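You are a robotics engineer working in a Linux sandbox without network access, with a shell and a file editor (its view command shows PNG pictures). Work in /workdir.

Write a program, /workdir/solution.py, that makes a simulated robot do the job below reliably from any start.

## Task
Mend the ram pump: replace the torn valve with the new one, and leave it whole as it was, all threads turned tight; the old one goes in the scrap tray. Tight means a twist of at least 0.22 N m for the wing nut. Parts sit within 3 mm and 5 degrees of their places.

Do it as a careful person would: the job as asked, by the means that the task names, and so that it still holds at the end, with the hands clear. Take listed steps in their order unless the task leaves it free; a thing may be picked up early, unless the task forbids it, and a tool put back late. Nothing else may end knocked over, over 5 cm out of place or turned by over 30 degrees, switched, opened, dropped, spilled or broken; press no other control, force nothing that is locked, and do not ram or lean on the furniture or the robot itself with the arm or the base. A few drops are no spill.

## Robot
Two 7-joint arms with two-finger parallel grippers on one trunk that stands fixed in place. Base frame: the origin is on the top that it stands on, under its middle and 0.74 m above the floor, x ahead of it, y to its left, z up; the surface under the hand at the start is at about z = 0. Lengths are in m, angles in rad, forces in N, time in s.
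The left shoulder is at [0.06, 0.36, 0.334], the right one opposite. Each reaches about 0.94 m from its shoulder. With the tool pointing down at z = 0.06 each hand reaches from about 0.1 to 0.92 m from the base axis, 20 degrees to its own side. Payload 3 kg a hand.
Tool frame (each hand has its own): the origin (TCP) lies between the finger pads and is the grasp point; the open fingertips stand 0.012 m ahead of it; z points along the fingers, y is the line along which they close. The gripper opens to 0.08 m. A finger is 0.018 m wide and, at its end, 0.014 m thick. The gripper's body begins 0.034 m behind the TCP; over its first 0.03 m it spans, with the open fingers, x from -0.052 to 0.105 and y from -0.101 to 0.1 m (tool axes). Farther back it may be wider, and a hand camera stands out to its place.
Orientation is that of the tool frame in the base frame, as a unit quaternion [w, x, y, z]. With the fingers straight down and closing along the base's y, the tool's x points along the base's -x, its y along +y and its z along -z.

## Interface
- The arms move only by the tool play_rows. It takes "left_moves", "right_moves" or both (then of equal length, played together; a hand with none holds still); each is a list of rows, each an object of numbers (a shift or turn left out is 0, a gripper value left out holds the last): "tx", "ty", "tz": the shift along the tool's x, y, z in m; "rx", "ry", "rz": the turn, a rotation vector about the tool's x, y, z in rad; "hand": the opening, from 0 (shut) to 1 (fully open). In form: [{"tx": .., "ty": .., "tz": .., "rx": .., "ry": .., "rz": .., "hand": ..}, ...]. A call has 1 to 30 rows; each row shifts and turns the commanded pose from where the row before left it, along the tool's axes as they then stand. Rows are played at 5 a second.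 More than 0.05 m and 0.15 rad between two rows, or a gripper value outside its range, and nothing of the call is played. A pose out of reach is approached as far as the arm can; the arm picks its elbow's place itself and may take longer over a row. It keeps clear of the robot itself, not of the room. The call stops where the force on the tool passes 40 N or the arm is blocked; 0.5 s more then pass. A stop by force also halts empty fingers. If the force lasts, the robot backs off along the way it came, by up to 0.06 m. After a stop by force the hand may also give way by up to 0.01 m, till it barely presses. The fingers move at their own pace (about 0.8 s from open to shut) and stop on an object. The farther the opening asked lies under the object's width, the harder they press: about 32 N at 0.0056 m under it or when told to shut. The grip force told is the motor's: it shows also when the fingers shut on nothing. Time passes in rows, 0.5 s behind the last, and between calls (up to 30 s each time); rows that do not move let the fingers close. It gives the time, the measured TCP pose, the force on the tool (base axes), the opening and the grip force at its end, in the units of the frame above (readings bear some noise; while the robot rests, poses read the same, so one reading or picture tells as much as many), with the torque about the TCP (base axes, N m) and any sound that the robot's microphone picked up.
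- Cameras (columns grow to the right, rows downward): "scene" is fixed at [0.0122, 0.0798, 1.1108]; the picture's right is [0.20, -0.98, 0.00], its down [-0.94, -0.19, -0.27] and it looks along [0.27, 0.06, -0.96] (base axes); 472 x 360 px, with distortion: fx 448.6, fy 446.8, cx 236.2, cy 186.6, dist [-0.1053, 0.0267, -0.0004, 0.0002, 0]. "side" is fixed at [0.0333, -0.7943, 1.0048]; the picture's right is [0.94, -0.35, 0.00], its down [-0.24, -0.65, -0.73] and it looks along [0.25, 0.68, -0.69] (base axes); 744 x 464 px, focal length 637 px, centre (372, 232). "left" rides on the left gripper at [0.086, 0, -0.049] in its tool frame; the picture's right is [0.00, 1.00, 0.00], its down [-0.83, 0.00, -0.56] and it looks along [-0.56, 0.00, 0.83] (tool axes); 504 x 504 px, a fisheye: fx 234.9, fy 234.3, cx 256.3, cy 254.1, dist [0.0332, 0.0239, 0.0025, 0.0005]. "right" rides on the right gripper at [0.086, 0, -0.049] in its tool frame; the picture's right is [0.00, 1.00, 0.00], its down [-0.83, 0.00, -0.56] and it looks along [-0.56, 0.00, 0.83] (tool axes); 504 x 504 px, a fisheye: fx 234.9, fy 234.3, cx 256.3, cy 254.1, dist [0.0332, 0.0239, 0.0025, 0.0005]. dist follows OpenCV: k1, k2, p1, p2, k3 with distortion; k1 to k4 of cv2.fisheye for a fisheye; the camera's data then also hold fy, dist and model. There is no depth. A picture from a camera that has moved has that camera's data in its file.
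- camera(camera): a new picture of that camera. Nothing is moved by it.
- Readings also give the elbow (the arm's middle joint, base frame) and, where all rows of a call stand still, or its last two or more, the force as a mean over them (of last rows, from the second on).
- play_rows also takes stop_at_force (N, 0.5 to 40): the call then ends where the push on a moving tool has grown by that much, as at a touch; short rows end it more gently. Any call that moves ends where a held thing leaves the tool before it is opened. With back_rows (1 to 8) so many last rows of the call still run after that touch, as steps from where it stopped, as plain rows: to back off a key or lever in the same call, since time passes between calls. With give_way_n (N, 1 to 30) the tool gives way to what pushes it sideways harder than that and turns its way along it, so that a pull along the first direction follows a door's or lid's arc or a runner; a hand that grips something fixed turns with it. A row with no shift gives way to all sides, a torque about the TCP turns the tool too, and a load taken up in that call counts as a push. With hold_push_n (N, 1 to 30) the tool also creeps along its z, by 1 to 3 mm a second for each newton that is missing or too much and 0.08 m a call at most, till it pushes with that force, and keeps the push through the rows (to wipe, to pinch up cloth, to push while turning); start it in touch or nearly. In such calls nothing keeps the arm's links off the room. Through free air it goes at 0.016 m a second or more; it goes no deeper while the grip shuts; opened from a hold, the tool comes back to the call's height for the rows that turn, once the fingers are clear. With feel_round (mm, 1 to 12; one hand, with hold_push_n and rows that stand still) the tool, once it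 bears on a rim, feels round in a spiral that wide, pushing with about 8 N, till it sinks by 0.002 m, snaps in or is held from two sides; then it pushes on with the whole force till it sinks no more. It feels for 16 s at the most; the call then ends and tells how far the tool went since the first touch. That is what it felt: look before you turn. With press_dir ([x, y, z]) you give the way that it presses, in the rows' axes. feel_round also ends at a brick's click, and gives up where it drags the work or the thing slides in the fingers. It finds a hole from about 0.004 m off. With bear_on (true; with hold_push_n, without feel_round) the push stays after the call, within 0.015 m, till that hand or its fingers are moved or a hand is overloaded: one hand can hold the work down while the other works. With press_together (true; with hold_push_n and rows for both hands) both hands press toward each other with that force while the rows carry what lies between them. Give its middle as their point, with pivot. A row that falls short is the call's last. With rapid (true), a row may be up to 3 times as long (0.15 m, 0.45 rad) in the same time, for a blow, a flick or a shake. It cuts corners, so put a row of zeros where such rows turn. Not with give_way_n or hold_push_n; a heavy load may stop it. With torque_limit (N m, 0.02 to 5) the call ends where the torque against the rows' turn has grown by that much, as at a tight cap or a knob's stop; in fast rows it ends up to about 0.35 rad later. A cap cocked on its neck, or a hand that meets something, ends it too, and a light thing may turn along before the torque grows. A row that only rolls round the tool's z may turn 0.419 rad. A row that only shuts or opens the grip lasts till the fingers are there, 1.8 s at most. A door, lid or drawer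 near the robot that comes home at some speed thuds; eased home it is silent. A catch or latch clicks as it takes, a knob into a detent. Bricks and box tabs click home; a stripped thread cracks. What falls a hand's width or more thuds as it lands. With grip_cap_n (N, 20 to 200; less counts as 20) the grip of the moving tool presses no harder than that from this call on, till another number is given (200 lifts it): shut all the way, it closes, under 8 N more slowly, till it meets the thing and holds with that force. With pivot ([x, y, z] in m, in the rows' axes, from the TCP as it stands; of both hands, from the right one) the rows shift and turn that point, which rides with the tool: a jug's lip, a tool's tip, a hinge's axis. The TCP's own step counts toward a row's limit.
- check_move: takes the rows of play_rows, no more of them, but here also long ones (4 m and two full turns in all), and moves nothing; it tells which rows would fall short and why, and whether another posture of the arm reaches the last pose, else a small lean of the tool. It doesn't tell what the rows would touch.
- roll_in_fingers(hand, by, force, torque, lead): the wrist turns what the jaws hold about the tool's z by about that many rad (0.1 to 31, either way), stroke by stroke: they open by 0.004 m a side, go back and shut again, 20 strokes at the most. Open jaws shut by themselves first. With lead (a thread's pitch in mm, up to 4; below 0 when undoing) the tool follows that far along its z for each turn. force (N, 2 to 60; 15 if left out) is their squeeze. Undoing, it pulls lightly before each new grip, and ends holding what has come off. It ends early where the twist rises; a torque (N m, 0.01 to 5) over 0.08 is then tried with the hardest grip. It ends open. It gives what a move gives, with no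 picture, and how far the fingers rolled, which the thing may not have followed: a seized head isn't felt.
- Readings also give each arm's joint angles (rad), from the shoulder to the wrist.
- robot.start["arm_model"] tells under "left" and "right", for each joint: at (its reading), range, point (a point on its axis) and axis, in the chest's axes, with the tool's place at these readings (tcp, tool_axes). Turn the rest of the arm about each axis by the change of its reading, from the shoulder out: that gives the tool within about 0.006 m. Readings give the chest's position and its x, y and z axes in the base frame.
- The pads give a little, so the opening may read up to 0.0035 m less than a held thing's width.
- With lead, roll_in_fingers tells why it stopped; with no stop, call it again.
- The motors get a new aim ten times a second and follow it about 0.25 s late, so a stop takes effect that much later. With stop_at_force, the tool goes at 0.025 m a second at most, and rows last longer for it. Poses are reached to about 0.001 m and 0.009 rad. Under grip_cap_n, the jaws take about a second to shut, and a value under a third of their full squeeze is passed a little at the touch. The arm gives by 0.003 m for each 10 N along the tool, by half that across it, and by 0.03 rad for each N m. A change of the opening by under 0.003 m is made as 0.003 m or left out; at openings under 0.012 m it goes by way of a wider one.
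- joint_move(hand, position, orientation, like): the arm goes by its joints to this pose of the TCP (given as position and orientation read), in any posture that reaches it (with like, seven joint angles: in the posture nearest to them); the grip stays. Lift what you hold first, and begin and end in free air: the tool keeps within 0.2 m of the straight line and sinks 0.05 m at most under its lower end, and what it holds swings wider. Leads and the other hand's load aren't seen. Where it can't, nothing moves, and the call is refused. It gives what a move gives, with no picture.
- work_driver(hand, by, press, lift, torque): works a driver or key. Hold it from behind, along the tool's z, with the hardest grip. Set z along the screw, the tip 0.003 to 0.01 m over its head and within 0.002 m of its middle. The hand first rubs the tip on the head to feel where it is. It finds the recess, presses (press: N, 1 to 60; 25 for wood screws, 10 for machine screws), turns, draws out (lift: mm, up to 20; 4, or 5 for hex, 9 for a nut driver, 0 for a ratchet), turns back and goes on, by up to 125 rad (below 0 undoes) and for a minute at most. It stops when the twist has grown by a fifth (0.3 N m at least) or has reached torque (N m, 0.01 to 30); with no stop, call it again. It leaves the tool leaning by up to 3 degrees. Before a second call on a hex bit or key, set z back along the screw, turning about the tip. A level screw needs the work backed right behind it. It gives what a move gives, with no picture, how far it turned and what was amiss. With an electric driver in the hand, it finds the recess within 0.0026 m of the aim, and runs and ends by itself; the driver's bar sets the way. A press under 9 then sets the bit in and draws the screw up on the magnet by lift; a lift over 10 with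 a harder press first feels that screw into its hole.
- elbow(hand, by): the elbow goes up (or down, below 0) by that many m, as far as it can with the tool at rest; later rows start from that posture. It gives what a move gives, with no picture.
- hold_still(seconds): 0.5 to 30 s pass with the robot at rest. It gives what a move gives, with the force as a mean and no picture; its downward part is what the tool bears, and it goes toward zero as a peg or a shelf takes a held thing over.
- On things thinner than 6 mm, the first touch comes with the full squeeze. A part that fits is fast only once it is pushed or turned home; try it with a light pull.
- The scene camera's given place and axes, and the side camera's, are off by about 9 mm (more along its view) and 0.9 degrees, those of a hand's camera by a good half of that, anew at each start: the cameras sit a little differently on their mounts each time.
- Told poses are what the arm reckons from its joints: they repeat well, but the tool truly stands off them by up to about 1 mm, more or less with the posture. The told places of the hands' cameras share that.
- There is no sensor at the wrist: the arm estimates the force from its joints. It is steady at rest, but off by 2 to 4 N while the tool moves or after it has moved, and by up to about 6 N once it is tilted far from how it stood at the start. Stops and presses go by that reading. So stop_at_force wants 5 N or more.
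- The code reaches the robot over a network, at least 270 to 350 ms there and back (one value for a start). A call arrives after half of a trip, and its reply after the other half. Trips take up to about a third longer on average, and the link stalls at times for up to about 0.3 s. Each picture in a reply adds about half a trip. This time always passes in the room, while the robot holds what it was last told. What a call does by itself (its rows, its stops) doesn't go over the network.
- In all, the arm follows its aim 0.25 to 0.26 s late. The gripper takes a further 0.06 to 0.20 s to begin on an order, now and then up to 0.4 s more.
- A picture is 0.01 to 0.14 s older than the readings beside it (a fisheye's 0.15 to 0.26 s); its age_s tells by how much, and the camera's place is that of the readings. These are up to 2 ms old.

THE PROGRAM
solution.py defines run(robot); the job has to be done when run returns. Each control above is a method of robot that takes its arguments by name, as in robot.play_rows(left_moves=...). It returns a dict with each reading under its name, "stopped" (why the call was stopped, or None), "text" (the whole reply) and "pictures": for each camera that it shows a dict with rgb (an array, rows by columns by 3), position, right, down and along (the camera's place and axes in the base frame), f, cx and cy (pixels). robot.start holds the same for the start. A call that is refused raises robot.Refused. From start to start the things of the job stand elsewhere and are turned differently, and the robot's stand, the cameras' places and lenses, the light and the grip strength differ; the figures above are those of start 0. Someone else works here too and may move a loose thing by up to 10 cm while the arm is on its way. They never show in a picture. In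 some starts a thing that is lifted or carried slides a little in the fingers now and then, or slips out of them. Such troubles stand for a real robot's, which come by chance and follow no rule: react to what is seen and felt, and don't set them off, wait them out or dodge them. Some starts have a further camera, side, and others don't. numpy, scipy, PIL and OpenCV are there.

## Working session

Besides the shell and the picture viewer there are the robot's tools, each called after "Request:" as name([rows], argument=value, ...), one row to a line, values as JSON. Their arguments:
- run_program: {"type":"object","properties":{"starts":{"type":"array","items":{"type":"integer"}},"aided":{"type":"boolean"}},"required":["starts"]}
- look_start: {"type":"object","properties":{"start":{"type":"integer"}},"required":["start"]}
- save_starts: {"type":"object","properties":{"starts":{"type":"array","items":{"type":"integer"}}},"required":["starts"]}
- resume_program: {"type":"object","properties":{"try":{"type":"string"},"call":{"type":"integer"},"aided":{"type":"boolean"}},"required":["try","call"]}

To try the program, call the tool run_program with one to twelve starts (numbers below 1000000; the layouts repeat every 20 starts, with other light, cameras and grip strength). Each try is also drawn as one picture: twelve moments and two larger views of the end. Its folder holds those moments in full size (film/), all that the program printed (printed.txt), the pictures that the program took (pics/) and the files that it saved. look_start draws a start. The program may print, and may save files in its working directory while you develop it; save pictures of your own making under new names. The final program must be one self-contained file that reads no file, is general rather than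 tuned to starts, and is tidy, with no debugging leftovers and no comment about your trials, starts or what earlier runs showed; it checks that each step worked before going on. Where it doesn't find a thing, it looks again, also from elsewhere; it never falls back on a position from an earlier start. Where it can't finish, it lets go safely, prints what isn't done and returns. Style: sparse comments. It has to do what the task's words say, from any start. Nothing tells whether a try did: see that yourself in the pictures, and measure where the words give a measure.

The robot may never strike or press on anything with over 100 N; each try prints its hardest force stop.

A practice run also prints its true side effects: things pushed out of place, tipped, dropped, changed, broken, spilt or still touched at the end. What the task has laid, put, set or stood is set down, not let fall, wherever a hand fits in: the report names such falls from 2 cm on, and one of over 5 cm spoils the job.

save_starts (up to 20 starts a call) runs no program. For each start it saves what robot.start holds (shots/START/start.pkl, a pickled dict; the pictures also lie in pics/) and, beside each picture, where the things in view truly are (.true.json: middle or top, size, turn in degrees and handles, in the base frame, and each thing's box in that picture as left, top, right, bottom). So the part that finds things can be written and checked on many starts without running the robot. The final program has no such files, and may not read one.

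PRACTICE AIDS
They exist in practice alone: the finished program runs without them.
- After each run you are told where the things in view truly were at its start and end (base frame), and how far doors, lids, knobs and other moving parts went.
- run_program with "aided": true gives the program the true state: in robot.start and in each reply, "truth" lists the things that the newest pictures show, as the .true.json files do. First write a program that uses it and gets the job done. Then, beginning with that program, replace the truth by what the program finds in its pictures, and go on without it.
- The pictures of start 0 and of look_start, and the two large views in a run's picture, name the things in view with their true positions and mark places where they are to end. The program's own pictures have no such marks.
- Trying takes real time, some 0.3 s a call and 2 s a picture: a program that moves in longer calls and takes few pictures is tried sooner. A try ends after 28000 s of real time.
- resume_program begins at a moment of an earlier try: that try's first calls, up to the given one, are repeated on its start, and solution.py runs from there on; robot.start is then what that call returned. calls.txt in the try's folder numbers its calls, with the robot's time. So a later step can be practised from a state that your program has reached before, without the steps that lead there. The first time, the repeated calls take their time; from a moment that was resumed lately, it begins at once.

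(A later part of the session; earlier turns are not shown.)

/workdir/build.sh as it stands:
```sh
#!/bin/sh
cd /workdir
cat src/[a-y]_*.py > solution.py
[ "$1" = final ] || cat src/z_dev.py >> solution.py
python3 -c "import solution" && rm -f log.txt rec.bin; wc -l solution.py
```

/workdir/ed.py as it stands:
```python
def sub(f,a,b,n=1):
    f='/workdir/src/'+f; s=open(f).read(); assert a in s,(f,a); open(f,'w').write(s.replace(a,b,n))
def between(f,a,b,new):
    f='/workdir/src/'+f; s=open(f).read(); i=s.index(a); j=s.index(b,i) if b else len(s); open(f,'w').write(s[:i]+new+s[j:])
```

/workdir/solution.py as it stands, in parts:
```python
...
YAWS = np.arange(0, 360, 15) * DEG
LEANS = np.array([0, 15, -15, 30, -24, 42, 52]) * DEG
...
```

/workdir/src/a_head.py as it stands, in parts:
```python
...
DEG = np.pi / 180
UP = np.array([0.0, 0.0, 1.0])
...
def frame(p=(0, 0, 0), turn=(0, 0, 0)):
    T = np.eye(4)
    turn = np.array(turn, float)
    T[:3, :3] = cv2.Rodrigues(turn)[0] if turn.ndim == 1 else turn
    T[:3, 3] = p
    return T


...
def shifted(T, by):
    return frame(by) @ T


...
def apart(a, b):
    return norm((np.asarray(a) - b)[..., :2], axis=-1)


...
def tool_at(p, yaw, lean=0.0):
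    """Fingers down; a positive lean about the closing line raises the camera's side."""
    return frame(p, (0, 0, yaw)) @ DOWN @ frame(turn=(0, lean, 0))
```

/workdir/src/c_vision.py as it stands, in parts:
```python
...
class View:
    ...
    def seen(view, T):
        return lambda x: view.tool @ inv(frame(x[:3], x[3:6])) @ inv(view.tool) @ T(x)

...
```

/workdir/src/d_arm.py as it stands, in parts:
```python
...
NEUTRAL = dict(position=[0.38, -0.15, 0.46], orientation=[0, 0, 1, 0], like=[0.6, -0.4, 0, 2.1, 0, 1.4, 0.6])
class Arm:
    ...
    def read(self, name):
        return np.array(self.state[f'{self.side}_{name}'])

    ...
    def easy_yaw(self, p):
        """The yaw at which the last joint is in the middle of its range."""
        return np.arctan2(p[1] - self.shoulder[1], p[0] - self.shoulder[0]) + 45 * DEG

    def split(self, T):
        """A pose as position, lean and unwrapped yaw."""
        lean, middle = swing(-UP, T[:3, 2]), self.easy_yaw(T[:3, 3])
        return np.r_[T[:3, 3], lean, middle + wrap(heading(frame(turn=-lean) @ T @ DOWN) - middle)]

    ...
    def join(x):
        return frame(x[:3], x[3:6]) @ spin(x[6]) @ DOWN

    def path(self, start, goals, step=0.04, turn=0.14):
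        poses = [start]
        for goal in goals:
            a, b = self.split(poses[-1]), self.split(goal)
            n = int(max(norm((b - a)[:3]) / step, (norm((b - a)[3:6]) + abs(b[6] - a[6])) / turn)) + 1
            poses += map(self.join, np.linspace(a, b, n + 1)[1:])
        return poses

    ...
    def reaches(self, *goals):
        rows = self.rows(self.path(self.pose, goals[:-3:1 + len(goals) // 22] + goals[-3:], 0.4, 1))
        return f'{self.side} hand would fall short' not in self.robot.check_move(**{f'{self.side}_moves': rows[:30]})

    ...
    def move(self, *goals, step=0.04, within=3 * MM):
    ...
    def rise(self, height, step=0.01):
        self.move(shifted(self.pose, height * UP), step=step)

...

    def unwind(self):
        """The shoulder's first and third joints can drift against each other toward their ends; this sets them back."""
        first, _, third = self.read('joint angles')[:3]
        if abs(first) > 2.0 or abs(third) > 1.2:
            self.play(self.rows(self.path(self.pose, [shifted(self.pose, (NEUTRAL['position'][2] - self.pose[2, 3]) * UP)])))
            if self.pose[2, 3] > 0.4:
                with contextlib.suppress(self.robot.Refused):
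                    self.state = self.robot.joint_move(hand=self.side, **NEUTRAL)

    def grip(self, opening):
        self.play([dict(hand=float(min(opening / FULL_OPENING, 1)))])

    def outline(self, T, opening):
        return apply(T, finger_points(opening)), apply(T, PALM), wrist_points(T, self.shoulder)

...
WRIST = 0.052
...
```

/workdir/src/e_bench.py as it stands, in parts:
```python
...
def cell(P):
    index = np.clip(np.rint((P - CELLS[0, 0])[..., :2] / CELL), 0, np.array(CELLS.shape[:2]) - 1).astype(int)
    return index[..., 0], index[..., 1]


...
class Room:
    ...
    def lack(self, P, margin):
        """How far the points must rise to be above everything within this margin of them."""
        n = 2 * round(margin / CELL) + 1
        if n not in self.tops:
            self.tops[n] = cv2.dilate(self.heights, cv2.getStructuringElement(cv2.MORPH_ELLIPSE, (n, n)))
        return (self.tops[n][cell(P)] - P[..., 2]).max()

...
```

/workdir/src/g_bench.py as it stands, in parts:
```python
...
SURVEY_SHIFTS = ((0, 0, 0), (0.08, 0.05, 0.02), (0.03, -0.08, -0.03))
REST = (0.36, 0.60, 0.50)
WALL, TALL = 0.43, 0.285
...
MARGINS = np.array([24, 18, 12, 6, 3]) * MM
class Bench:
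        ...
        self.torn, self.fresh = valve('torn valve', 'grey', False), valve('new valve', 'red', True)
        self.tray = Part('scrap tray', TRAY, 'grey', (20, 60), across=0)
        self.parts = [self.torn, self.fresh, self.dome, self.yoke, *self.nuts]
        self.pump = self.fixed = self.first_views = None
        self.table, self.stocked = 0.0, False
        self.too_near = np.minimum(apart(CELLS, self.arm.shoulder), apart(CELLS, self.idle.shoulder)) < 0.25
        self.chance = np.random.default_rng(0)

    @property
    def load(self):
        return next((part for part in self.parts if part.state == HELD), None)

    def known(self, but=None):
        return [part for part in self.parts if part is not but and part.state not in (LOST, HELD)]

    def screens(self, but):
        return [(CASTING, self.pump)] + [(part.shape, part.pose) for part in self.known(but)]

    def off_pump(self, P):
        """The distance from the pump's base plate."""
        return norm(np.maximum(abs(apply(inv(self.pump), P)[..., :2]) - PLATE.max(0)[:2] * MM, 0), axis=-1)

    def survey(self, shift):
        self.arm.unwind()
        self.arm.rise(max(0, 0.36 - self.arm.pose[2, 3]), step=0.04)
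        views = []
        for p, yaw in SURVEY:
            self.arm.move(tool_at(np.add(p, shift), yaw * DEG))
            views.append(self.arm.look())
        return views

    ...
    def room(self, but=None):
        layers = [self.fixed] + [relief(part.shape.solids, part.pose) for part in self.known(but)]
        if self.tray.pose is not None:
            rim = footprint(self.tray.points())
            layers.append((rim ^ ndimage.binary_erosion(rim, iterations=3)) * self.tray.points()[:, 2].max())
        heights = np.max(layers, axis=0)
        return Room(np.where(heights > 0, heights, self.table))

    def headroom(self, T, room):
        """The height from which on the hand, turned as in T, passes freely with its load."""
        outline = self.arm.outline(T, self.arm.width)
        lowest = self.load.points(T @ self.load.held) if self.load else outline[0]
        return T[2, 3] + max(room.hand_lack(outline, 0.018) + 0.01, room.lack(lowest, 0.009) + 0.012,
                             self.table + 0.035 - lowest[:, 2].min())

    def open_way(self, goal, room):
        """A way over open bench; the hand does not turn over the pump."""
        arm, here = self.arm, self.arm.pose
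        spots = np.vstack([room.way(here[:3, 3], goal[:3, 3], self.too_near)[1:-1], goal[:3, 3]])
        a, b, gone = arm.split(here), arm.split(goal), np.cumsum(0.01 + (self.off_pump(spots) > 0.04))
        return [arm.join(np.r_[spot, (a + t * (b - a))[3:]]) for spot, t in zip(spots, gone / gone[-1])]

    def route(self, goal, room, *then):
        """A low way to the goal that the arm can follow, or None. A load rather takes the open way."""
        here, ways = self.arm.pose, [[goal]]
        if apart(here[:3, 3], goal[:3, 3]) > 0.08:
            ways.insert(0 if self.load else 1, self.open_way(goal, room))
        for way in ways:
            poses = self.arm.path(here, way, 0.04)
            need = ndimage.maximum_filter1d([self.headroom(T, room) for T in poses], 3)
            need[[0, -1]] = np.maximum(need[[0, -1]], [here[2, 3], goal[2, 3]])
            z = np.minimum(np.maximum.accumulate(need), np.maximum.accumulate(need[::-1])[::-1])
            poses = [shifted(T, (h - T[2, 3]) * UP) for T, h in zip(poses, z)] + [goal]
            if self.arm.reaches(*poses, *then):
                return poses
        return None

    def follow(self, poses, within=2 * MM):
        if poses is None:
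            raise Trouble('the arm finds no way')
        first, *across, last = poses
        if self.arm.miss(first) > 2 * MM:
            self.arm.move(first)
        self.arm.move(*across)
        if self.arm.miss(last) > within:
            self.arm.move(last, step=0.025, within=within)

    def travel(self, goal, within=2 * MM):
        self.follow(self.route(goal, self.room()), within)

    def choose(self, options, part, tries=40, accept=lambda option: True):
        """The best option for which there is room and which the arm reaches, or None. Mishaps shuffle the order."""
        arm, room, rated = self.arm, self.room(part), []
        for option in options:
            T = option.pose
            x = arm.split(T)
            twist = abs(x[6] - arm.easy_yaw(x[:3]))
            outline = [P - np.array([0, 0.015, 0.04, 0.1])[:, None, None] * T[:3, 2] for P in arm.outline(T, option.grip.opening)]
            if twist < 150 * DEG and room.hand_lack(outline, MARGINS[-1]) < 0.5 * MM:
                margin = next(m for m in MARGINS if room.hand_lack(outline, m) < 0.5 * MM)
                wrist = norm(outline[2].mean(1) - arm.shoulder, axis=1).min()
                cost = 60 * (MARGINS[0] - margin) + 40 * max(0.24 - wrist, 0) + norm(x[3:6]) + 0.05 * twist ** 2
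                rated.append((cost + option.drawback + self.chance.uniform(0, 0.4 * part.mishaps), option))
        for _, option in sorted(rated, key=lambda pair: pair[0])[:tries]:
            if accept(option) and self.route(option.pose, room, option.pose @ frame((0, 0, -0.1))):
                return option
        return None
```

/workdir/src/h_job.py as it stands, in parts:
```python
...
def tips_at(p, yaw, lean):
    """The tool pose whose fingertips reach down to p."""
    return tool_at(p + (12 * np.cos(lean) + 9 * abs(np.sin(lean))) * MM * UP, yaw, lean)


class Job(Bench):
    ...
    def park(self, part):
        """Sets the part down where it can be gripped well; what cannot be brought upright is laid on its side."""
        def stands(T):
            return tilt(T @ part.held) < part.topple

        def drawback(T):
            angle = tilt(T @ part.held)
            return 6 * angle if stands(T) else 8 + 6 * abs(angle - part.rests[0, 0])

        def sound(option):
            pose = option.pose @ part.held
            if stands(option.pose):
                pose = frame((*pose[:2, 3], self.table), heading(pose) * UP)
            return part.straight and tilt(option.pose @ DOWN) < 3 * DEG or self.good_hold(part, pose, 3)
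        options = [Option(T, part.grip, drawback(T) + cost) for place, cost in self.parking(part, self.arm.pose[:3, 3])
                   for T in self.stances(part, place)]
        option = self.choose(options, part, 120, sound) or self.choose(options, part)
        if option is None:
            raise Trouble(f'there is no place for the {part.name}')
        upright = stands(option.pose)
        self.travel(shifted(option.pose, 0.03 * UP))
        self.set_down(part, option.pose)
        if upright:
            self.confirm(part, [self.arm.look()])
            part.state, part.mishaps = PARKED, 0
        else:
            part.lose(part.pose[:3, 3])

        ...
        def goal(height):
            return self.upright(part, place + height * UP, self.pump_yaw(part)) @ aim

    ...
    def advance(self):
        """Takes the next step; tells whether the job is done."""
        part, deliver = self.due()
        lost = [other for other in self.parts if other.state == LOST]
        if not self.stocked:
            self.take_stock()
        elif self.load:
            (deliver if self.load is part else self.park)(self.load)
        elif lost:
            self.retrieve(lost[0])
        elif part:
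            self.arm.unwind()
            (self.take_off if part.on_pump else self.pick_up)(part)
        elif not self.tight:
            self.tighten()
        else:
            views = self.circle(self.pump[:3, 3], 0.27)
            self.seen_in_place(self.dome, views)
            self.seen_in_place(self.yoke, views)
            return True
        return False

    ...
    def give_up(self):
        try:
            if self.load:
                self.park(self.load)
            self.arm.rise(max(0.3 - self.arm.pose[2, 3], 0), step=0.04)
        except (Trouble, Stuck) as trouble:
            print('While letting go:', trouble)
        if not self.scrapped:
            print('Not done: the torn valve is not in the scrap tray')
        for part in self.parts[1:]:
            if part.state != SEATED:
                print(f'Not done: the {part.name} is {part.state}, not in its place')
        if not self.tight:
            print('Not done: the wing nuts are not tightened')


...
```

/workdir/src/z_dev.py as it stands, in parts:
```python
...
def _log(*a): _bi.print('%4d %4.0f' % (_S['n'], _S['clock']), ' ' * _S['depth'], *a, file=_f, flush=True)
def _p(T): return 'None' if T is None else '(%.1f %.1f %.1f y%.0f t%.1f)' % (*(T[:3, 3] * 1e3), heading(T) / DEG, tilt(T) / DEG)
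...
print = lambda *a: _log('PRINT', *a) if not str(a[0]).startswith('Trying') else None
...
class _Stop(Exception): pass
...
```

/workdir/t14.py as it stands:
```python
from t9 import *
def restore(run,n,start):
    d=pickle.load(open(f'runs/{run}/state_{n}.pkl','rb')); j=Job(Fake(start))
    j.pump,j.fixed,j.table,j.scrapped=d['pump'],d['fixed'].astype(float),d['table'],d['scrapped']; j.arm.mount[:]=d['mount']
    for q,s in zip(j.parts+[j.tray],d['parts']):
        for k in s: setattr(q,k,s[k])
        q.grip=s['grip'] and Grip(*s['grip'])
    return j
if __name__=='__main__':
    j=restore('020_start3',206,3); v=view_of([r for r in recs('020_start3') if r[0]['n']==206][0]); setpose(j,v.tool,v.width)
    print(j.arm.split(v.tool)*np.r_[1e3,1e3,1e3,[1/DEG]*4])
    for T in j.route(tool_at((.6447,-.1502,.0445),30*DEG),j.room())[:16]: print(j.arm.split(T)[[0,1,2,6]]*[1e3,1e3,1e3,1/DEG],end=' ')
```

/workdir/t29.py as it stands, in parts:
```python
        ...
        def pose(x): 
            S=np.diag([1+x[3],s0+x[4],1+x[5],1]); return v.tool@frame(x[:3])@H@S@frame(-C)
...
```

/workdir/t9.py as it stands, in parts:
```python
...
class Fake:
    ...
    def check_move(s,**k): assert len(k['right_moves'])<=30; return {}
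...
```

View /workdir/runs/035_start143/film.png

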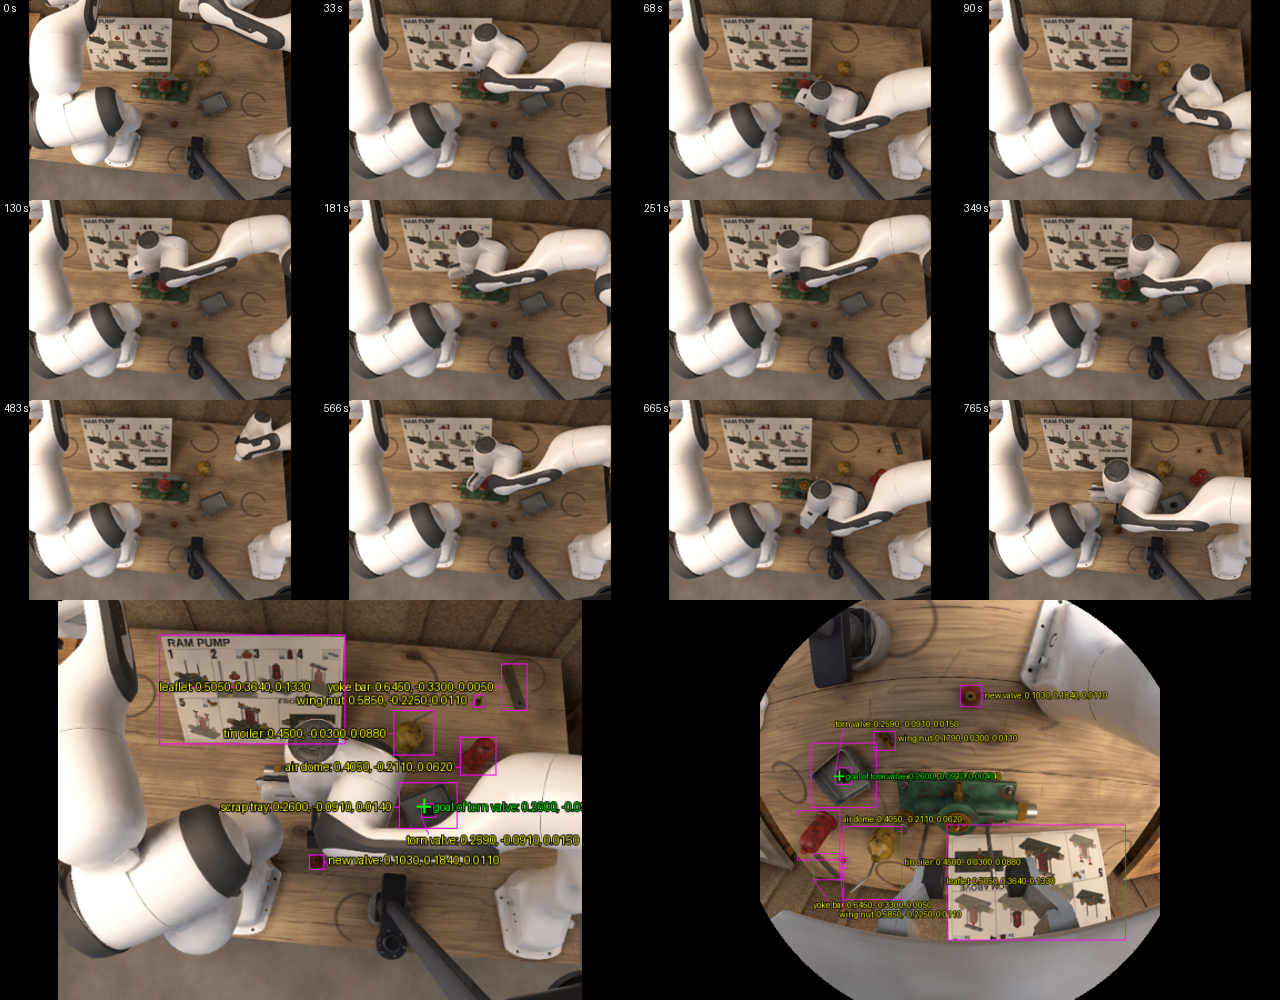

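```bash
cd /workdir && cat > then.py <<'EOF'
arm=self.arm; part=self.fresh; room=self.room(part); seen=set()
def table():
  for lean in LEANS:
    line=[]
    for yaw in YAWS:
        T=tips_at(np.r_[part.pose[:2,3],.008],yaw,lean)
        x=arm.split(T); tw=(x[6]-arm.easy_yaw(x[:3]))/DEG
        if abs(tw)>150: line.append('%4s'%'-'); continue
        via=tool_at((.2,.05,.2),x[6]); goals=[shifted(via,.1*UP),via,T@frame((0,0,-.1)),T]
        o=arm.outline(T,.036); lack=[room.lack(o[1],.003)+.0015,room.lack(o[2],WRIST+.003)+WRIST]
        rows=arm.rows(arm.path(arm.pose,goals,.4,1)); r=arm.robot.check_move(right_moves=rows)
        bad='right hand would fall short' in r
        line.append('%4s'%(('X' if bad else 'o')+('p' if lack[0]>0 else '')+('w' if lack[1]>0 else '')))
        if bad:
            t=r['text'][:400]; key=''.join(c for c in t if not c.isdigit())[:150]
            if key not in seen: seen.add(key); _log(int(yaw/DEG),int(lean/DEG),len(rows),t)
    _log('%4d'%round(lean/DEG),''.join(line))
  _log('    ',''.join('%4d'%round(y/DEG) for y in YAWS))
_log(_p(arm.pose)); table()
self.idle.state=arm.state
self.idle.move(tool_at((.25,.66,.5),20*DEG),tool_at((.06,.72,.5),50*DEG)); arm.state=self.idle.state
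_log(self.idle.read('joint angles'),self.idle.read('elbow')*1e3)
table()
raise _Stop()
EOF
echo '{"state":"/workdir/runs/035_start143/state_513.pkl","then":"/workdir/then.py"}' > cfg.json; ./build.sh
```

```text
1616 solution.py
```

Request:
resume_program(try="035_start143", call=513, aided=true)

```text
start 143: the program ran to its end; ended at 819 s after 281 calls; force stops 0; side effects: none; picture: runs/036_start143/film.png
truly, at the start (base frame, m): new valve middle [0.142, 0.106, 0.011], turned 94.0 degrees; air dome middle [0.32, 0.17, 0.132], turned -90.0 degrees; yoke bar middle [0.32, 0.17, 0.187], turned -90.0 degrees; wing nut middle [0.32, 0.225, 0.202], turned -90.0 degrees; wing nut middle [0.32, 0.115, 0.202], turned -90.0 degrees; ram scrap top [0.26, -0.091, 0.004], turned -62.0 degrees; leaflet middle [0.505, 0.364, 0.133], turned -86.0 degrees; tin oiler middle [0.45, -0.03, 0.088], turned -86.0 degrees
truly, at the end (base frame, m): new valve middle [0.103, 0.184, 0.011], turned 90.0 degrees; air dome middle [0.405, -0.211, 0.062], turned -70.0 degrees; yoke bar middle [0.645, -0.33, 0.005], turned -165.0 degrees; wing nut middle [0.179, 0.03, 0.011], turned -134.0 degrees; wing nut middle [0.585, -0.225, 0.011], turned 149.0 degrees; torn valve middle [0.259, -0.091, 0.015], turned -68.0 degrees; ram scrap top [0.26, -0.091, 0.004], turned -62.0 degrees; scrap tray middle [0.26, -0.091, 0.014], turned -62.0 degrees; tin oiler middle [0.45, -0.03, 0.088], turned -86.0 degrees; leaflet middle [0.505, 0.364, 0.133], turned -86.0 degrees
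```

```bash
cd /workdir && cat runs/036_start143/log.txt | cut -c1-520
```

```text
   0    0  J [203  40 -67 218  40  67 103]
 513    0  (179.5 183.3 139.4 y-177 t179.8)
 514    0  0 0 4 right hand would fall short: row 3, 4 (row 3: the arm would meet the other arm; short by 0.02 m and 0.0 rad; no clear posture reaches the last pose from here; it does with the tool turned by [0.367, 0.367, 0.0] rad about the base axes)
 518    0  59 0 5 right hand would fall short: row 4, 5 (row 4: the arm would meet the other arm; short by 0.02 m and 0.0 rad; another posture of the arm reaches the last pose)
 533    0     0    X   X   X   X   X   X   X   X   X   X   X   X   X   X   X   X   X   X   X   -   -   -   -   X
 534    0  0 14 4 right hand would fall short: row 4 (row 4: the arm would meet the robot's body; short by 0.094 m and 0.0 rad; no clear posture reaches the last pose from here; it does with the tool turned by [0.367, 0.367, -0.105] rad about the base axes)
 535    0  14 14 4 right hand would fall short: row 3, 4 (row 3: the arm would meet the robot's body; short by 0.011 m and 0.017 rad; no clear posture reaches the last pose from here; it does with the tool turned by [0.244, 0.454, -0.105] rad about the base axes)
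 553    0    15    X   X   X   X   X   X   X   X   X   X   X   X   X   X   X   o   o   X   X   -   -   -   -   X
 572    0  270 -14 8 right hand would fall short: row 7, 8 (row 7: the arm would meet the other arm; short by 0.08 m and 0.105 rad; no clear posture reaches the last pose from here)
 573    0   -15    X   X   X   o   o   o   o   o   o   o   o   X   X   X   X   X   X   X   X   -   -   -   -   X
 593    0    30   Xw  Xw   X   X   X   X   X   X   X   X   X   X  Xw  Xw  Xw  ow  ow  ow  ow   -   -   -   -  ow
 613    0   -24   Xw  Xw  Xw  ow  ow  ow  ow  ow   o   o   o   o  Xw  Xw   X   X   X   X   X   -   -   -   -   X
 615    0  14 42 4 right hand would fall short: row 4 (row 4: the arm would meet the other arm; short by 0.089 m and 0.0 rad; no clear posture reaches the last pose from here; it does with the tool turned by [0.175, 0.436, -0.244] rad about the base axes)
 629    0  225 42 7 right hand would fall short: row 6, 7 (row 6: the arm would meet the robot's body; short by 0.053 m and 0.192 rad; another posture of the arm reaches the last pose)
 633    0    42   Xw  Xw  Xw  Xw  Xw   X   X   X   X   X   X   X  Xw  Xw  Xw  Xw Xpw  ow  ow   -   -   -   -  ow
 651    0  255 52 8 right hand would fall short: row 7 (row 7: the arm would meet the robot's body; short by 0.033 m and 0.157 rad; another posture of the arm reaches the last pose)
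 653    0    52   Xw  Xw  Xw  Xw   X   X   X   X   X   X   X   X  Xw  Xw  Xw Xpw Xpw  Xw  ow   -   -   -   -  ow
 653    0          0  15  30  45  60  75  90 105 120 135 150 165 180 195 210 225 240 255 270 285 300 315 330 345
 654  776  [-0.8 -0.7 -0.5  2.2 -0.3  1.6 -0.3] [-76.  269.8 616.9]
 659  776  59 0 5 right hand would fall short: row 4 (row 4: the arm would meet the other arm; short by 0.007 m and 0.0 rad; another posture of the arm reaches the last pose)
 674  776     0    X   X   X   X   X   X   X   X   X   X   X   X   X   X   X   X   X   X   X   -   -   -   -   X
 694  776    15    X   X   X   X   X   X   X   X   X   X   X   X   X   X   X   o   o   X   X   -   -   -   -   X
 714  776   -15    X   X   X   o   o   o   o   o   o   o   o   X   X   X   X   X   X   X   X   -   -   -   -   X
 734  776    30   Xw  Xw   X   X   X   X   X   X   X   X   X   X  Xw  Xw  Xw  ow  ow  ow  ow   -   -   -   -  ow
 754  776   -24   Xw  Xw  Xw  ow  ow  ow  ow  ow   o   o   o   o  Xw  Xw   X   X   X   X   X   -   -   -   -   X
 774  776    42   Xw  Xw  Xw  Xw  Xw   X   X   X   X   X   X   X  Xw  Xw  Xw  Xw Xpw  ow  ow   -   -   -   -  ow
 794  776    52   Xw  Xw  Xw  Xw   X   X   X   X   X   X   X   X  Xw  Xw  Xw Xpw Xpw  Xw  ow   -   -   -   -  ow
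 794  776          0  15  30  45  60  75  90 105 120 135 150 165 180 195 210 225 240 255 270 285 300 315 330 345
 794  776  STOPPED by harness
 794  776  END cpu 1
```

```bash
cd /workdir && cat > t33.py <<'EOF'
from t14 import *
j=restore('035_start143',513,3); arm=j.arm; part=j.fresh
L=[l for l in open('runs/036_start143/log.txt') if l.count(' X')>5][:7]
res=[]
for lean,l in zip(LEANS,L):
    marks=l.split()[3:]
    for yaw,m in zip(YAWS,marks):
        if m=='-': continue
        T=tips_at(np.r_[part.pose[:2,3],.008],yaw,lean)
        outline=[P-np.array([0,0.015,0.04,0.1])[:,None,None]*T[:3,2] for P in arm.outline(T,.036)]
        res.append((m[0],round(lean/DEG),round(yaw/DEG),*(round(apart(P,j.idle.shoulder).min()*1e3) for P in outline[1:]),*(round(apart(P,(0.02,-0.03,0)).min()*1e3) for P in outline[1:])))
print(j.idle.shoulder*1e3)
for r in sorted(res,key=lambda r:-r[3])[:75]: print(r,end=' ')
EOF
python3 t33.py
```

```text
[ 60. 360. 334.]
('o', -24, 105, 154, 291, 83, 16) ('o', -24, 90, 151, 294, 80, 2) ('o', -24, 120, 150, 279, 85, 35) ('o', -24, 75, 149, 292, 61, 11) ('o', -24, 135, 148, 266, 110, 55) ('o', -15, 105, 144, 266, 109, 20) ('o', -15, 90, 141, 267, 93, 4) ('X', 52, 240, 141, 346, 2, 5) ('o', -15, 75, 140, 265, 81, 12) ('o', -15, 120, 140, 259, 100, 38) ('o', 52, 270, 140, 353, 37, 6) ('X', 52, 255, 139, 356, 2, 2) ('o', -15, 135, 138, 249, 110, 55) ('X', 42, 240, 131, 327, 8, 6) ('X', 0, 105, 129, 215, 142, 77) ('X', 0, 75, 127, 215, 123, 77) ('X', 0, 90, 126, 215, 127, 77) ('X', 0, 120, 126, 215, 137, 77) ('o', -24, 60, 126, 286, 62, 5) ('o', 42, 255, 124, 337, 4, 3) ('X', 0, 135, 123, 215, 125, 77) ('o', -24, 150, 122, 249, 126, 77) ('o', 42, 270, 122, 339, 39, 8) ('o', 30, 240, 121, 301, 48, 1) ('X', 52, 225, 120, 327, 33, 5) ('o', -15, 60, 116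, 260, 81, 27) ('o', 52, 345, 116, 288, 133, 158) ('o', 15, 240, 114, 260, 110, 27) ('X', 42, 225, 114, 309, 47, 7) ('o', -15, 150, 113, 237, 126, 70) ('o', 42, 345, 110, 262, 132, 136) ('o', 30, 255, 109, 309, 45, 4) ('o', 30, 225, 106, 286, 68, 13) ('o', 30, 270, 104, 311, 64, 9) ('o', 30, 345, 103, 238, 130, 109) ('o', -24, 45, 102, 273, 85, 27) ('X', 0, 60, 101, 215, 123, 77) ('X', 0, 240, 101, 215, 176, 77) ('o', -24, 165, 99, 230, 129, 98) ('X', 0, 150, 98, 215, 126, 77) ('X', 52, 210, 97, 303, 43, 14) ('X', 15, 255, 95, 265, 110, 12) ('o', 15, 225, 94, 253, 117, 29) ('o', -15, 45, 94, 253, 97, 29) ('X', 52, 0, 94, 255, 149, 191) ('X', 42, 210, 92, 287, 48, 7) ('X', 15, 345, 91, 223, 128, 84) ('X', -15, 165, 91, 223, 128, 84) ('X', 42, 0, 90, 231, 145, 164) ('X', 0, 255, 87, 215, 177, 77) ('X', 30, 210, 87, 267, 67, 2) ('X', 15, 270, 86, 267, 116, 4) ('X', 30, 0, 85, 212, 140, 132) ('X', -24, 30, 85, 257, 81, 10) ('X', -24, 180, 83, 208, 137, 117) ('X', 0, 45, 82, 215, 128, 77) ('X', 0, 225, 82, 215, 175, 77) ('X', 52, 195, 82, 272, 84, 36) ('X', 42, 195, 81, 259, 84, 30) ('X', 52, 15, 81, 213, 172, 219) ('X', 0, 15, 80, 215, 134, 77) ('X', 0, 165, 80, 215, 128, 77) ('X', 0, 195, 80, 215, 134, 77) ('X', 0, 345, 80, 215, 128, 77) ('X', 15, 15, 80, 189, 146, 109) ('X', 15, 195, 80, 230, 100, 37) ('X', 15, 210, 80, 243, 106, 25) ('X', -15, 15, 80, 230, 100, 37) ('X', -15, 30, 80, 243, 106, 25) ('X', -15, 195, 80, 189, 146, 109) ('X', 30, 15, 80, 184, 158, 152) ('X', 30, 195, 80, 244, 85, 29) ('X', -24, 15, 80, 237, 88, 31) ('X', -24, 195, 80, 184, 154, 135) ('X', 42, 15, 80, 193, 166, 189) 
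```

```bash
cd /workdir && python3 - <<'EOF'
from ed import *
between('d_arm.py',"    def unwind(self):","    def grip(self",'''    @property
    def wound_up(self):
        """The shoulder's first and third joints can drift against each other toward their ends."""
        first, _, third = self.read('joint angles')[:3]
        return abs(first) > 2.0 or abs(third) > 1.2

    def go_neutral(self):
        with contextlib.suppress(self.robot.Refused):
            self.state = self.robot.joint_move(hand=self.side, **NEUTRAL)

''')
sub('g_bench.py','''    def survey(self, shift):
        self.arm.unwind()
        self.arm.rise(max(0, 0.36 - self.arm.pose[2, 3]), step=0.04)
''','''    def climb(self, height):
        """Takes the hand up to this height: on the spot if it can, else over the middle of the bench."""
        arm = self.arm
        above = shifted(arm.pose, max(height - arm.pose[2, 3], 0) * UP)
        if arm.reaches(above) or self.fixed is None:
            arm.move(above)
        else:
            self.travel(frame((*MIDDLE, height), above[:3, :3]))

    def unwind(self):
        if self.arm.wound_up:
            with contextlib.suppress(Trouble):
                self.climb(NEUTRAL['position'][2])
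            if self.arm.pose[2, 3] > 0.4:
                self.arm.go_neutral()

    def survey(self, shift):
        self.unwind()
        self.climb(0.36)
''')
sub('g_bench.py',"        arm.unwind()\n","        self.unwind()\n")
sub('h_job.py',"self.arm.unwind()","self.unwind()")
sub('h_job.py',"                arm.unwind()","                self.unwind()")
sub('h_job.py',"            self.arm.rise(max(0.3 - self.arm.pose[2, 3], 0), step=0.04)","            self.climb(0.3)")
sub('g_bench.py',"REST = (0.36, 0.60, 0.50)","REST, MIDDLE = (0.36, 0.60, 0.50), (0.26, -0.04)")
between('g_bench.py',"    def open_way(self","    def follow(",'''    def open_way(self, goal, room):
        """A way over open bench; the hand does not turn over the pump or near a shoulder."""
        arm, here = self.arm, self.arm.pose
        spots = np.vstack([room.way(here[:3, 3], goal[:3, 3], self.too_near)[1:-1], goal[:3, 3]])
        a, b = arm.split(here), arm.split(goal)
        gone = np.cumsum(0.01 + (self.off_pump(spots) > 0.04) * ~self.too_near[cell(spots)])
        return [arm.join(np.r_[spot, (a + t * (b - a))[3:]]) for spot, t in zip(spots, gone / gone[-1])]

    def route(self, goal, room, *then):
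        """A low way to the goal that the arm can follow, or None. A load rather takes the open way."""
        here, ways = self.arm.pose, [[goal]]
        if apart(here[:3, 3], goal[:3, 3]) > 0.08:
            ways.insert(0 if self.load else 1, self.open_way(goal, room))
        if self.too_near[cell(here[:3, 3])] or self.too_near[cell(goal[:3, 3])]:
            ways.append([frame((*MIDDLE, 0), T[:3, :3]) for T in (here, goal)] + [goal])
        for way in ways:
            poses = self.arm.path(here, way, 0.04)
            need = ndimage.maximum_filter1d([self.headroom(T, room) for T in poses], 3)
            need[[0, -1]] = np.maximum(need[[0, -1]], [here[2, 3], goal[2, 3]])
            z = np.minimum(np.maximum.accumulate(need), np.maximum.accumulate(need[::-1])[::-1])
            poses = [shifted(T, (h - T[2, 3]) * UP) for T, h in zip(poses, z)] + [goal]
            if self.arm.reaches(*poses, *then):
                return poses
        return None

''')
sub('g_bench.py','''                wrist = norm(outline[2].mean(1) - arm.shoulder, axis=1).min()
                cost = 60 * (MARGINS[0] - margin) + 40 * max(0.24 - wrist, 0) + norm(x[3:6]) + 0.05 * twist ** 2
''','''                gaps = (norm(outline[2].mean(1) - arm.shoulder, axis=1).min() - 0.24,
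                        apart(outline[2], self.idle.shoulder).min() - 0.24, apart(outline[1], self.idle.shoulder).min() - 0.11)
                cost = 60 * (MARGINS[0] - margin) - 40 * np.minimum(gaps, 0).sum() + norm(x[3:6]) + 0.05 * twist ** 2
''')
sub('g_bench.py',"def choose(self, options, part, tries=40,","def choose(self, options, part, tries=120,")
sub('h_job.py',"self.choose(options, part, 120, sound)","self.choose(options, part, accept=sound)")
EOF
grep -n "unwind" src/*.py then.py; echo '{"state":"/workdir/runs/035_start143/state_513.pkl","troubles":12,"last":85}' > cfg.json; ./build.sh
```

```text
src/g_bench.py:53:    def unwind(self):
src/g_bench.py:61:        self.unwind()
src/g_bench.py:72:        self.unwind()
src/h_job.py:470:            self.unwind()
src/h_job.py:487:                self.unwind()
1637 solution.py
```

Request:
resume_program(try="035_start143", call=513, aided=true)

```text
start 143: the program ran to its end; ended at 1554 s after 655 calls; force stops 0; side effects: none; picture: runs/037_start143/film.png
truly, at the start (base frame, m): new valve middle [0.142, 0.106, 0.011], turned 94.0 degrees; air dome middle [0.32, 0.17, 0.132], turned -90.0 degrees; yoke bar middle [0.32, 0.17, 0.187], turned -90.0 degrees; wing nut middle [0.32, 0.225, 0.202], turned -90.0 degrees; wing nut middle [0.32, 0.115, 0.202], turned -90.0 degrees; ram scrap top [0.26, -0.091, 0.004], turned -62.0 degrees; leaflet middle [0.505, 0.364, 0.133], turned -86.0 degrees; tin oiler middle [0.45, -0.03, 0.088], turned -86.0 degrees
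truly, at the end (base frame, m): new valve middle [0.32, 0.169, 0.081], turned 10.0 degrees; air dome middle [0.319, 0.17, 0.132], turned -90.0 degrees; yoke bar middle [0.32, 0.17, 0.187], turned -90.0 degrees; wing nut middle [0.32, 0.225, 0.202], turned -132.0 degrees; wing nut middle [0.32, 0.115, 0.203], turned -85.0 degrees; torn valve middle [0.259, -0.091, 0.015], turned -68.0 degrees; ram scrap top [0.26, -0.091, 0.004], turned -62.0 degrees; leaflet middle [0.505, 0.364, 0.133], turned -86.0 degrees; tin oiler middle [0.45, -0.03, 0.088], turned -86.0 degrees; scrap tray middle [0.26, -0.091, 0.014], turned -62.0 degrees
```

```bash
cd /workdir && head -48 runs/037_start143/log.txt | cut -c1-200; sed -n '/> tighten/,$p' runs/037_start143/log.txt | cut -c1-200 | grep -v see_nut; echo; sed -n '/> tighten/,$p' runs/035_start147/log.txt | cut -c1-200
```

```text
   0    0  J [203  40 -67 218  40  67 103]
 513    0  J [203  40 -67 218  40  67 103]
 517  739  !! UNWIND [ 41 -56  12 229   6 141  51] None
 517  739  > pick_up new valve
 577  739   choose None
 602  739   choose [103.6 184.3  21.2  10.6  10.6  -0.  135. ] open 36 db 2.0
 609  778   confirm new valve q0.79 TRUE-est [-0.1 -0.6  0.4] tilt 0/0
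 612  781   confirm new valve q0.81 TRUE-est [-0.1 -0.8  0.4] tilt 0/0
 613  786   . {'stop_at_force': 8} z21.9 F [1.7, -0.3, 0.1] Mz -0.02 w 0.0363 
 618  791   close_on w13.6 g4 F[ 0.6  1.  -0.1]
 621  794   check_hold held(4.8 0.0 21.3 lean -15.1 -0.2) q0.76 alt 0.76 held(3.2 -0.1 22.0 lean -14.2 -0.1) CROOKED w13.3 TRUE-est [ 0.3 -0.1  0.5] tilt 0/0
 621  794  J [ 108   53   36  231   17   17 -112]
 621  794  > fit new valve
 621  794   > park new valve
 622  794    choose [ 510.  -300.    19.2   -0.    -0.     0.   -15. ] open 36 db 0.0
 623  794    choose [ 509.8 -299.1   21.5  -14.6   -3.7    0.   -75. ] open 36 db 2.8
 630  812    check_hold held(4.8 -0.0 21.2 lean -15.0 -0.2) q0.75 alt 0.75 held(4.5 0.3 21.1 lean -13.7 -0.3) CROOKED w13.3 TRUE-est [ 0.6  1.7 -0.1] tilt 0/0
 631  816    . {'stop_at_force': 6} z26.2 F [2.3, 0.7, -2.3] Mz 0.04 w 0.0133 
 632  818    . {'stop_at_force': 6} z21.7 F [0.8, -0.5, 1.9] Mz -0.01 w 0.0136 stopped in row 7 TOUCH
 636  822    confirm new valve q0.80 TRUE-est [-0.3  1.3  0.4] tilt 0/0
 636  822   park (510.3 -299.3 -0.3 y150 t0.0)
 636  822  J [-181  -56  218  252   54   37  123]
 639  828  !! UNWIND [ 41 -56  12 228   6 141  51] None
 639  828  > pick_up new valve
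 640  828   choose [ 510.3 -299.3   19.2   -0.    -0.     0.   -75. ] open 36 db 0.1
 647  838   confirm new valve q0.84 TRUE-est [-0.2  0.2  0.4] tilt 0/0
 650  840   confirm new valve q0.84 TRUE-est [-0.2  0.4  0.4] tilt 0/0
 651  845   . {'stop_at_force': 8} z19.2 F [0.6, -0.2, 0.7] Mz 0.05 w 0.0363 
 655  849   close_on w13.9 g5 F[-0.9  0.3 -0.7]
 658  852   check_hold held(-0.6 -0.0 18.8 lean -0.2 -0.2) q0.71 alt 0.72 held(-1.5 -0.0 19.0 lean 1.6 -0.3) ok w13.6 TRUE-est [0.5 0.7 0.2] tilt 0/0
 658  852  J [ 12  36   0 252  -2  26 146]
 658  852  > fit new valve
 668  869   check_hold held(-0.5 0.1 19.1 lean -0.2 -0.2) q0.72 alt 0.75 held(-1.4 0.0 19.7 lean 1.7 -0.3) ok w13.6 TRUE-est [-1.3 -1.   0.1] tilt 0/0
 673  878   . {'stop_at_force': 7} z89.8 F [0.7, 0.0, 1.1] Mz -0.06 w 0.0152 stopped in row 21 TOUCH
 675  880   check_hold held(-0.5 0.1 19.3 lean -0.1 -0.2) q0.66 alt 0.68 held(-1.3 0.2 19.4 lean 1.9 -0.2) ok w15.2 TRUE-est [-1.2 -0.6 -0.3] tilt 0/0
 675  880   lower_home off home [ 0.4 -0.3  0.7] F[-0.5  1.6  1.5]
 679  884   confirm new valve q0.77 TRUE-est [-1.5 -0.7  0.4] tilt 0/0
 679  884  J [190  59 -81 204  62  76 -25]
 679  884  > pick_up air dome
 680  884   choose [ 405.8 -210.4   92.2    0.    -0.     0.    75. ] open 80 db 0.0
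 687  893   confirm air dome q0.67 TRUE-est [-0.5 -0.9  0.3] tilt 0/0
 690  896   confirm air dome q0.69 TRUE-est [-0.6 -1.2  0.3] tilt 0/0
 691  901   . {'stop_at_force': 8} z92.3 F [2.2, 1.3, -0.4] Mz -0.01 w 0.08 
 696  907   close_on w57.0 g32 F[ 0.5  0.8 -1.5]
 699  910   check_hold held(0.6 -0.0 92.7 lean -0.2 -0.1) q0.65 alt 0.66 held(0.7 0.1 91.5 lean 0.5 0.1) ok w57.0 TRUE-est [-0.4 -0.9 -0. ] tilt 0/0
 699  910  J [ 182  -34 -157  275  -76   51  -35]
 699  910  > fit air dome
 709  924   check_hold held(0.2 -0.1 92.6 lean -0.0 -0.1) q0.66 alt 0.65 held(-0.3 -0.1 91.9 lean 0.9 0.1) ok w57.0 TRUE-est [-1.4 -0.4 -0.1] tilt 1/0
1030 1378  > tighten 
1042 1394   . {'torque_limit': 0.6} z207.1 F [0.0, 1.7, -1.7] Mz 0.03 w 0.0161 
1045 1398   wrench False y16.3 h0.44
1061 1418   . {'torque_limit': 0.6} z207.4 F [-1.0, -1.8, 0.3] Mz -0.12 w 0.0161 
1065 1424   wrench False y-118.1 h0.15
1079 1443   . {'torque_limit': 0.6} z206.1 F [0.8, 1.8, 0.1] Mz 0.1 w 0.0155 
1082 1447   wrench False y-95.2 h0.00
1096 1464   . {'torque_limit': 0.6} z206.4 F [-0.8, 0.3, 0.5] Mz 0.05 w 0.0158 stopped in row 9 (right hand): the torque grew by the amount asked
1100 1469   wrench True y-162.3 h-0.00
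1113 1487   . {'torque_limit': 0.6} z206.5 F [0.2, -0.9, 1.1] Mz 0.16 w 0.0158 stopped in row 8 (right hand): the torque grew by the amount asked
1116 1491   wrench True y-116.6 h-0.08
1130 1507   . {'torque_limit': 0.6} z207.1 F [0.3, -1.7, 2.3] Mz 0.17 w 0.0158 stopped in row 7 (right hand): the torque grew by the amount asked
1133 1511   wrench True y-164.0 h-0.02
1146 1528   . {'torque_limit': 0.6} z206.1 F [0.7, 0.2, 1.6] Mz 0.1 w 0.0155 stopped in row 7 (right hand): the torque grew by the amount asked
1149 1532   wrench True y-116.8 h-0.08
1151 1533  J [  12   25   95  222  -29   79 -138]
1168 1553  confirm air dome q0.77 TRUE-est [-1.2  0.5  0.3] tilt 0/0
1168 1553  confirm yoke q0.71 TRUE-est [-0.3 -0.3  0.3] tilt 0/0
1168 1553  PRINT The pump is mended.
1168 1553  END cpu 16

 884 1296  > tighten 
 890 1306   see_nut h0.87 y115.5 q0.61 TRUE-est [ 0.2  0.1 -0.7] tilt 0/0
 895 1316   . {'torque_limit': 0.6} z207.7 F [-0.5, 2.3, -1.1] Mz -0.11 w 0.016 
 898 1321   wrench False y23.2 h0.59
 900 1322   see_nut h0.65 y21.5 q0.71 TRUE-est [ 0.2  0.1 -0.4] tilt 0/0
 906 1329   see_nut h0.03 y119.6 q0.61 TRUE-est [ 0.   0.1 -1.1] tilt 0/0
 911 1338   . {'torque_limit': 0.6} z207.5 F [-0.4, 0.2, -0.8] Mz -0.08 w 0.016 
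 914 1342   wrench False y69.3 h0.16
 916 1343   see_nut h0.24 y67.0 q0.71 TRUE-est [ 0.   0.1 -0.9] tilt 0/0
 922 1349   see_nut h0.39 y21.4 q0.68 TRUE-est [ 0.2  0.1 -0.3] tilt 0/0
 930 1366   . {'torque_limit': 0.6} z207.1 F [-0.1, 0.4, -0.8] Mz -0.05 w 0.0158 stopped in row 23 (right hand): the torque grew by the amount asked
 933 1370   wrench True y-115.8 h0.08
 935 1371   see_nut h-0.08 y-85.0 q0.69 TRUE-est [ 0.2  0.1 -0.9] tilt 0/0
 942 1378   see_nut h0.22 y67.4 q0.67 TRUE-est [ 0.   0.1 -1. ] tilt 0/0
 949 1389   . {'torque_limit': 0.6} z207.3 F [0.6, 2.7, -1.1] Mz 0.05 w 0.016 stopped in row 8 (right hand): the torque grew by the amount asked
 952 1393   wrench True y30.0 h0.05
 954 1394   see_nut h0.04 y62.3 q0.69 TRUE-est [ 0.   0.1 -0.9] tilt 0/0
 960 1401   see_nut h-0.32 y-84.2 q0.69 TRUE-est [0.2 0.1 0.2] tilt 0/0
 965 1410   . {'torque_limit': 0.6} z207.4 F [0.4, 0.7, -0.2] Mz 0.05 w 0.016 stopped in row 7 (right hand): the torque grew by the amount asked
 968 1414   wrench True y-122.9 h-0.09
 970 1415   see_nut h0.09 y-89.8 q0.69 TRUE-est [ 0.2  0.1 -0.8] tilt 0/0
 976 1421   see_nut h0.24 y62.7 q0.70 TRUE-est [ 0.   0.1 -0.9] tilt 0/0
 981 1430   . {'torque_limit': 0.6} z207.0 F [0.2, -1.5, -1.8] Mz 0.16 w 0.016 stopped in row 7 (right hand): the torque grew by the amount asked
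 984 1434   wrench True y27.9 h0.04
 986 1435   see_nut h0.14 y61.4 q0.69 TRUE-est [ 0.   0.1 -0.9] tilt 0/0
 986 1435  J [ 73  57  60 169 -37  98 -58]
1003 1457  confirm air dome q0.75 TRUE-est [ 0.5 -0.3 -0.3] tilt 0/0
1003 1457  confirm yoke q0.65 TRUE-est [ 0.2 -0.8 -0.3] tilt 0/0
1003 1457  PRINT The pump is mended.
1003 1457  END cpu 40
```

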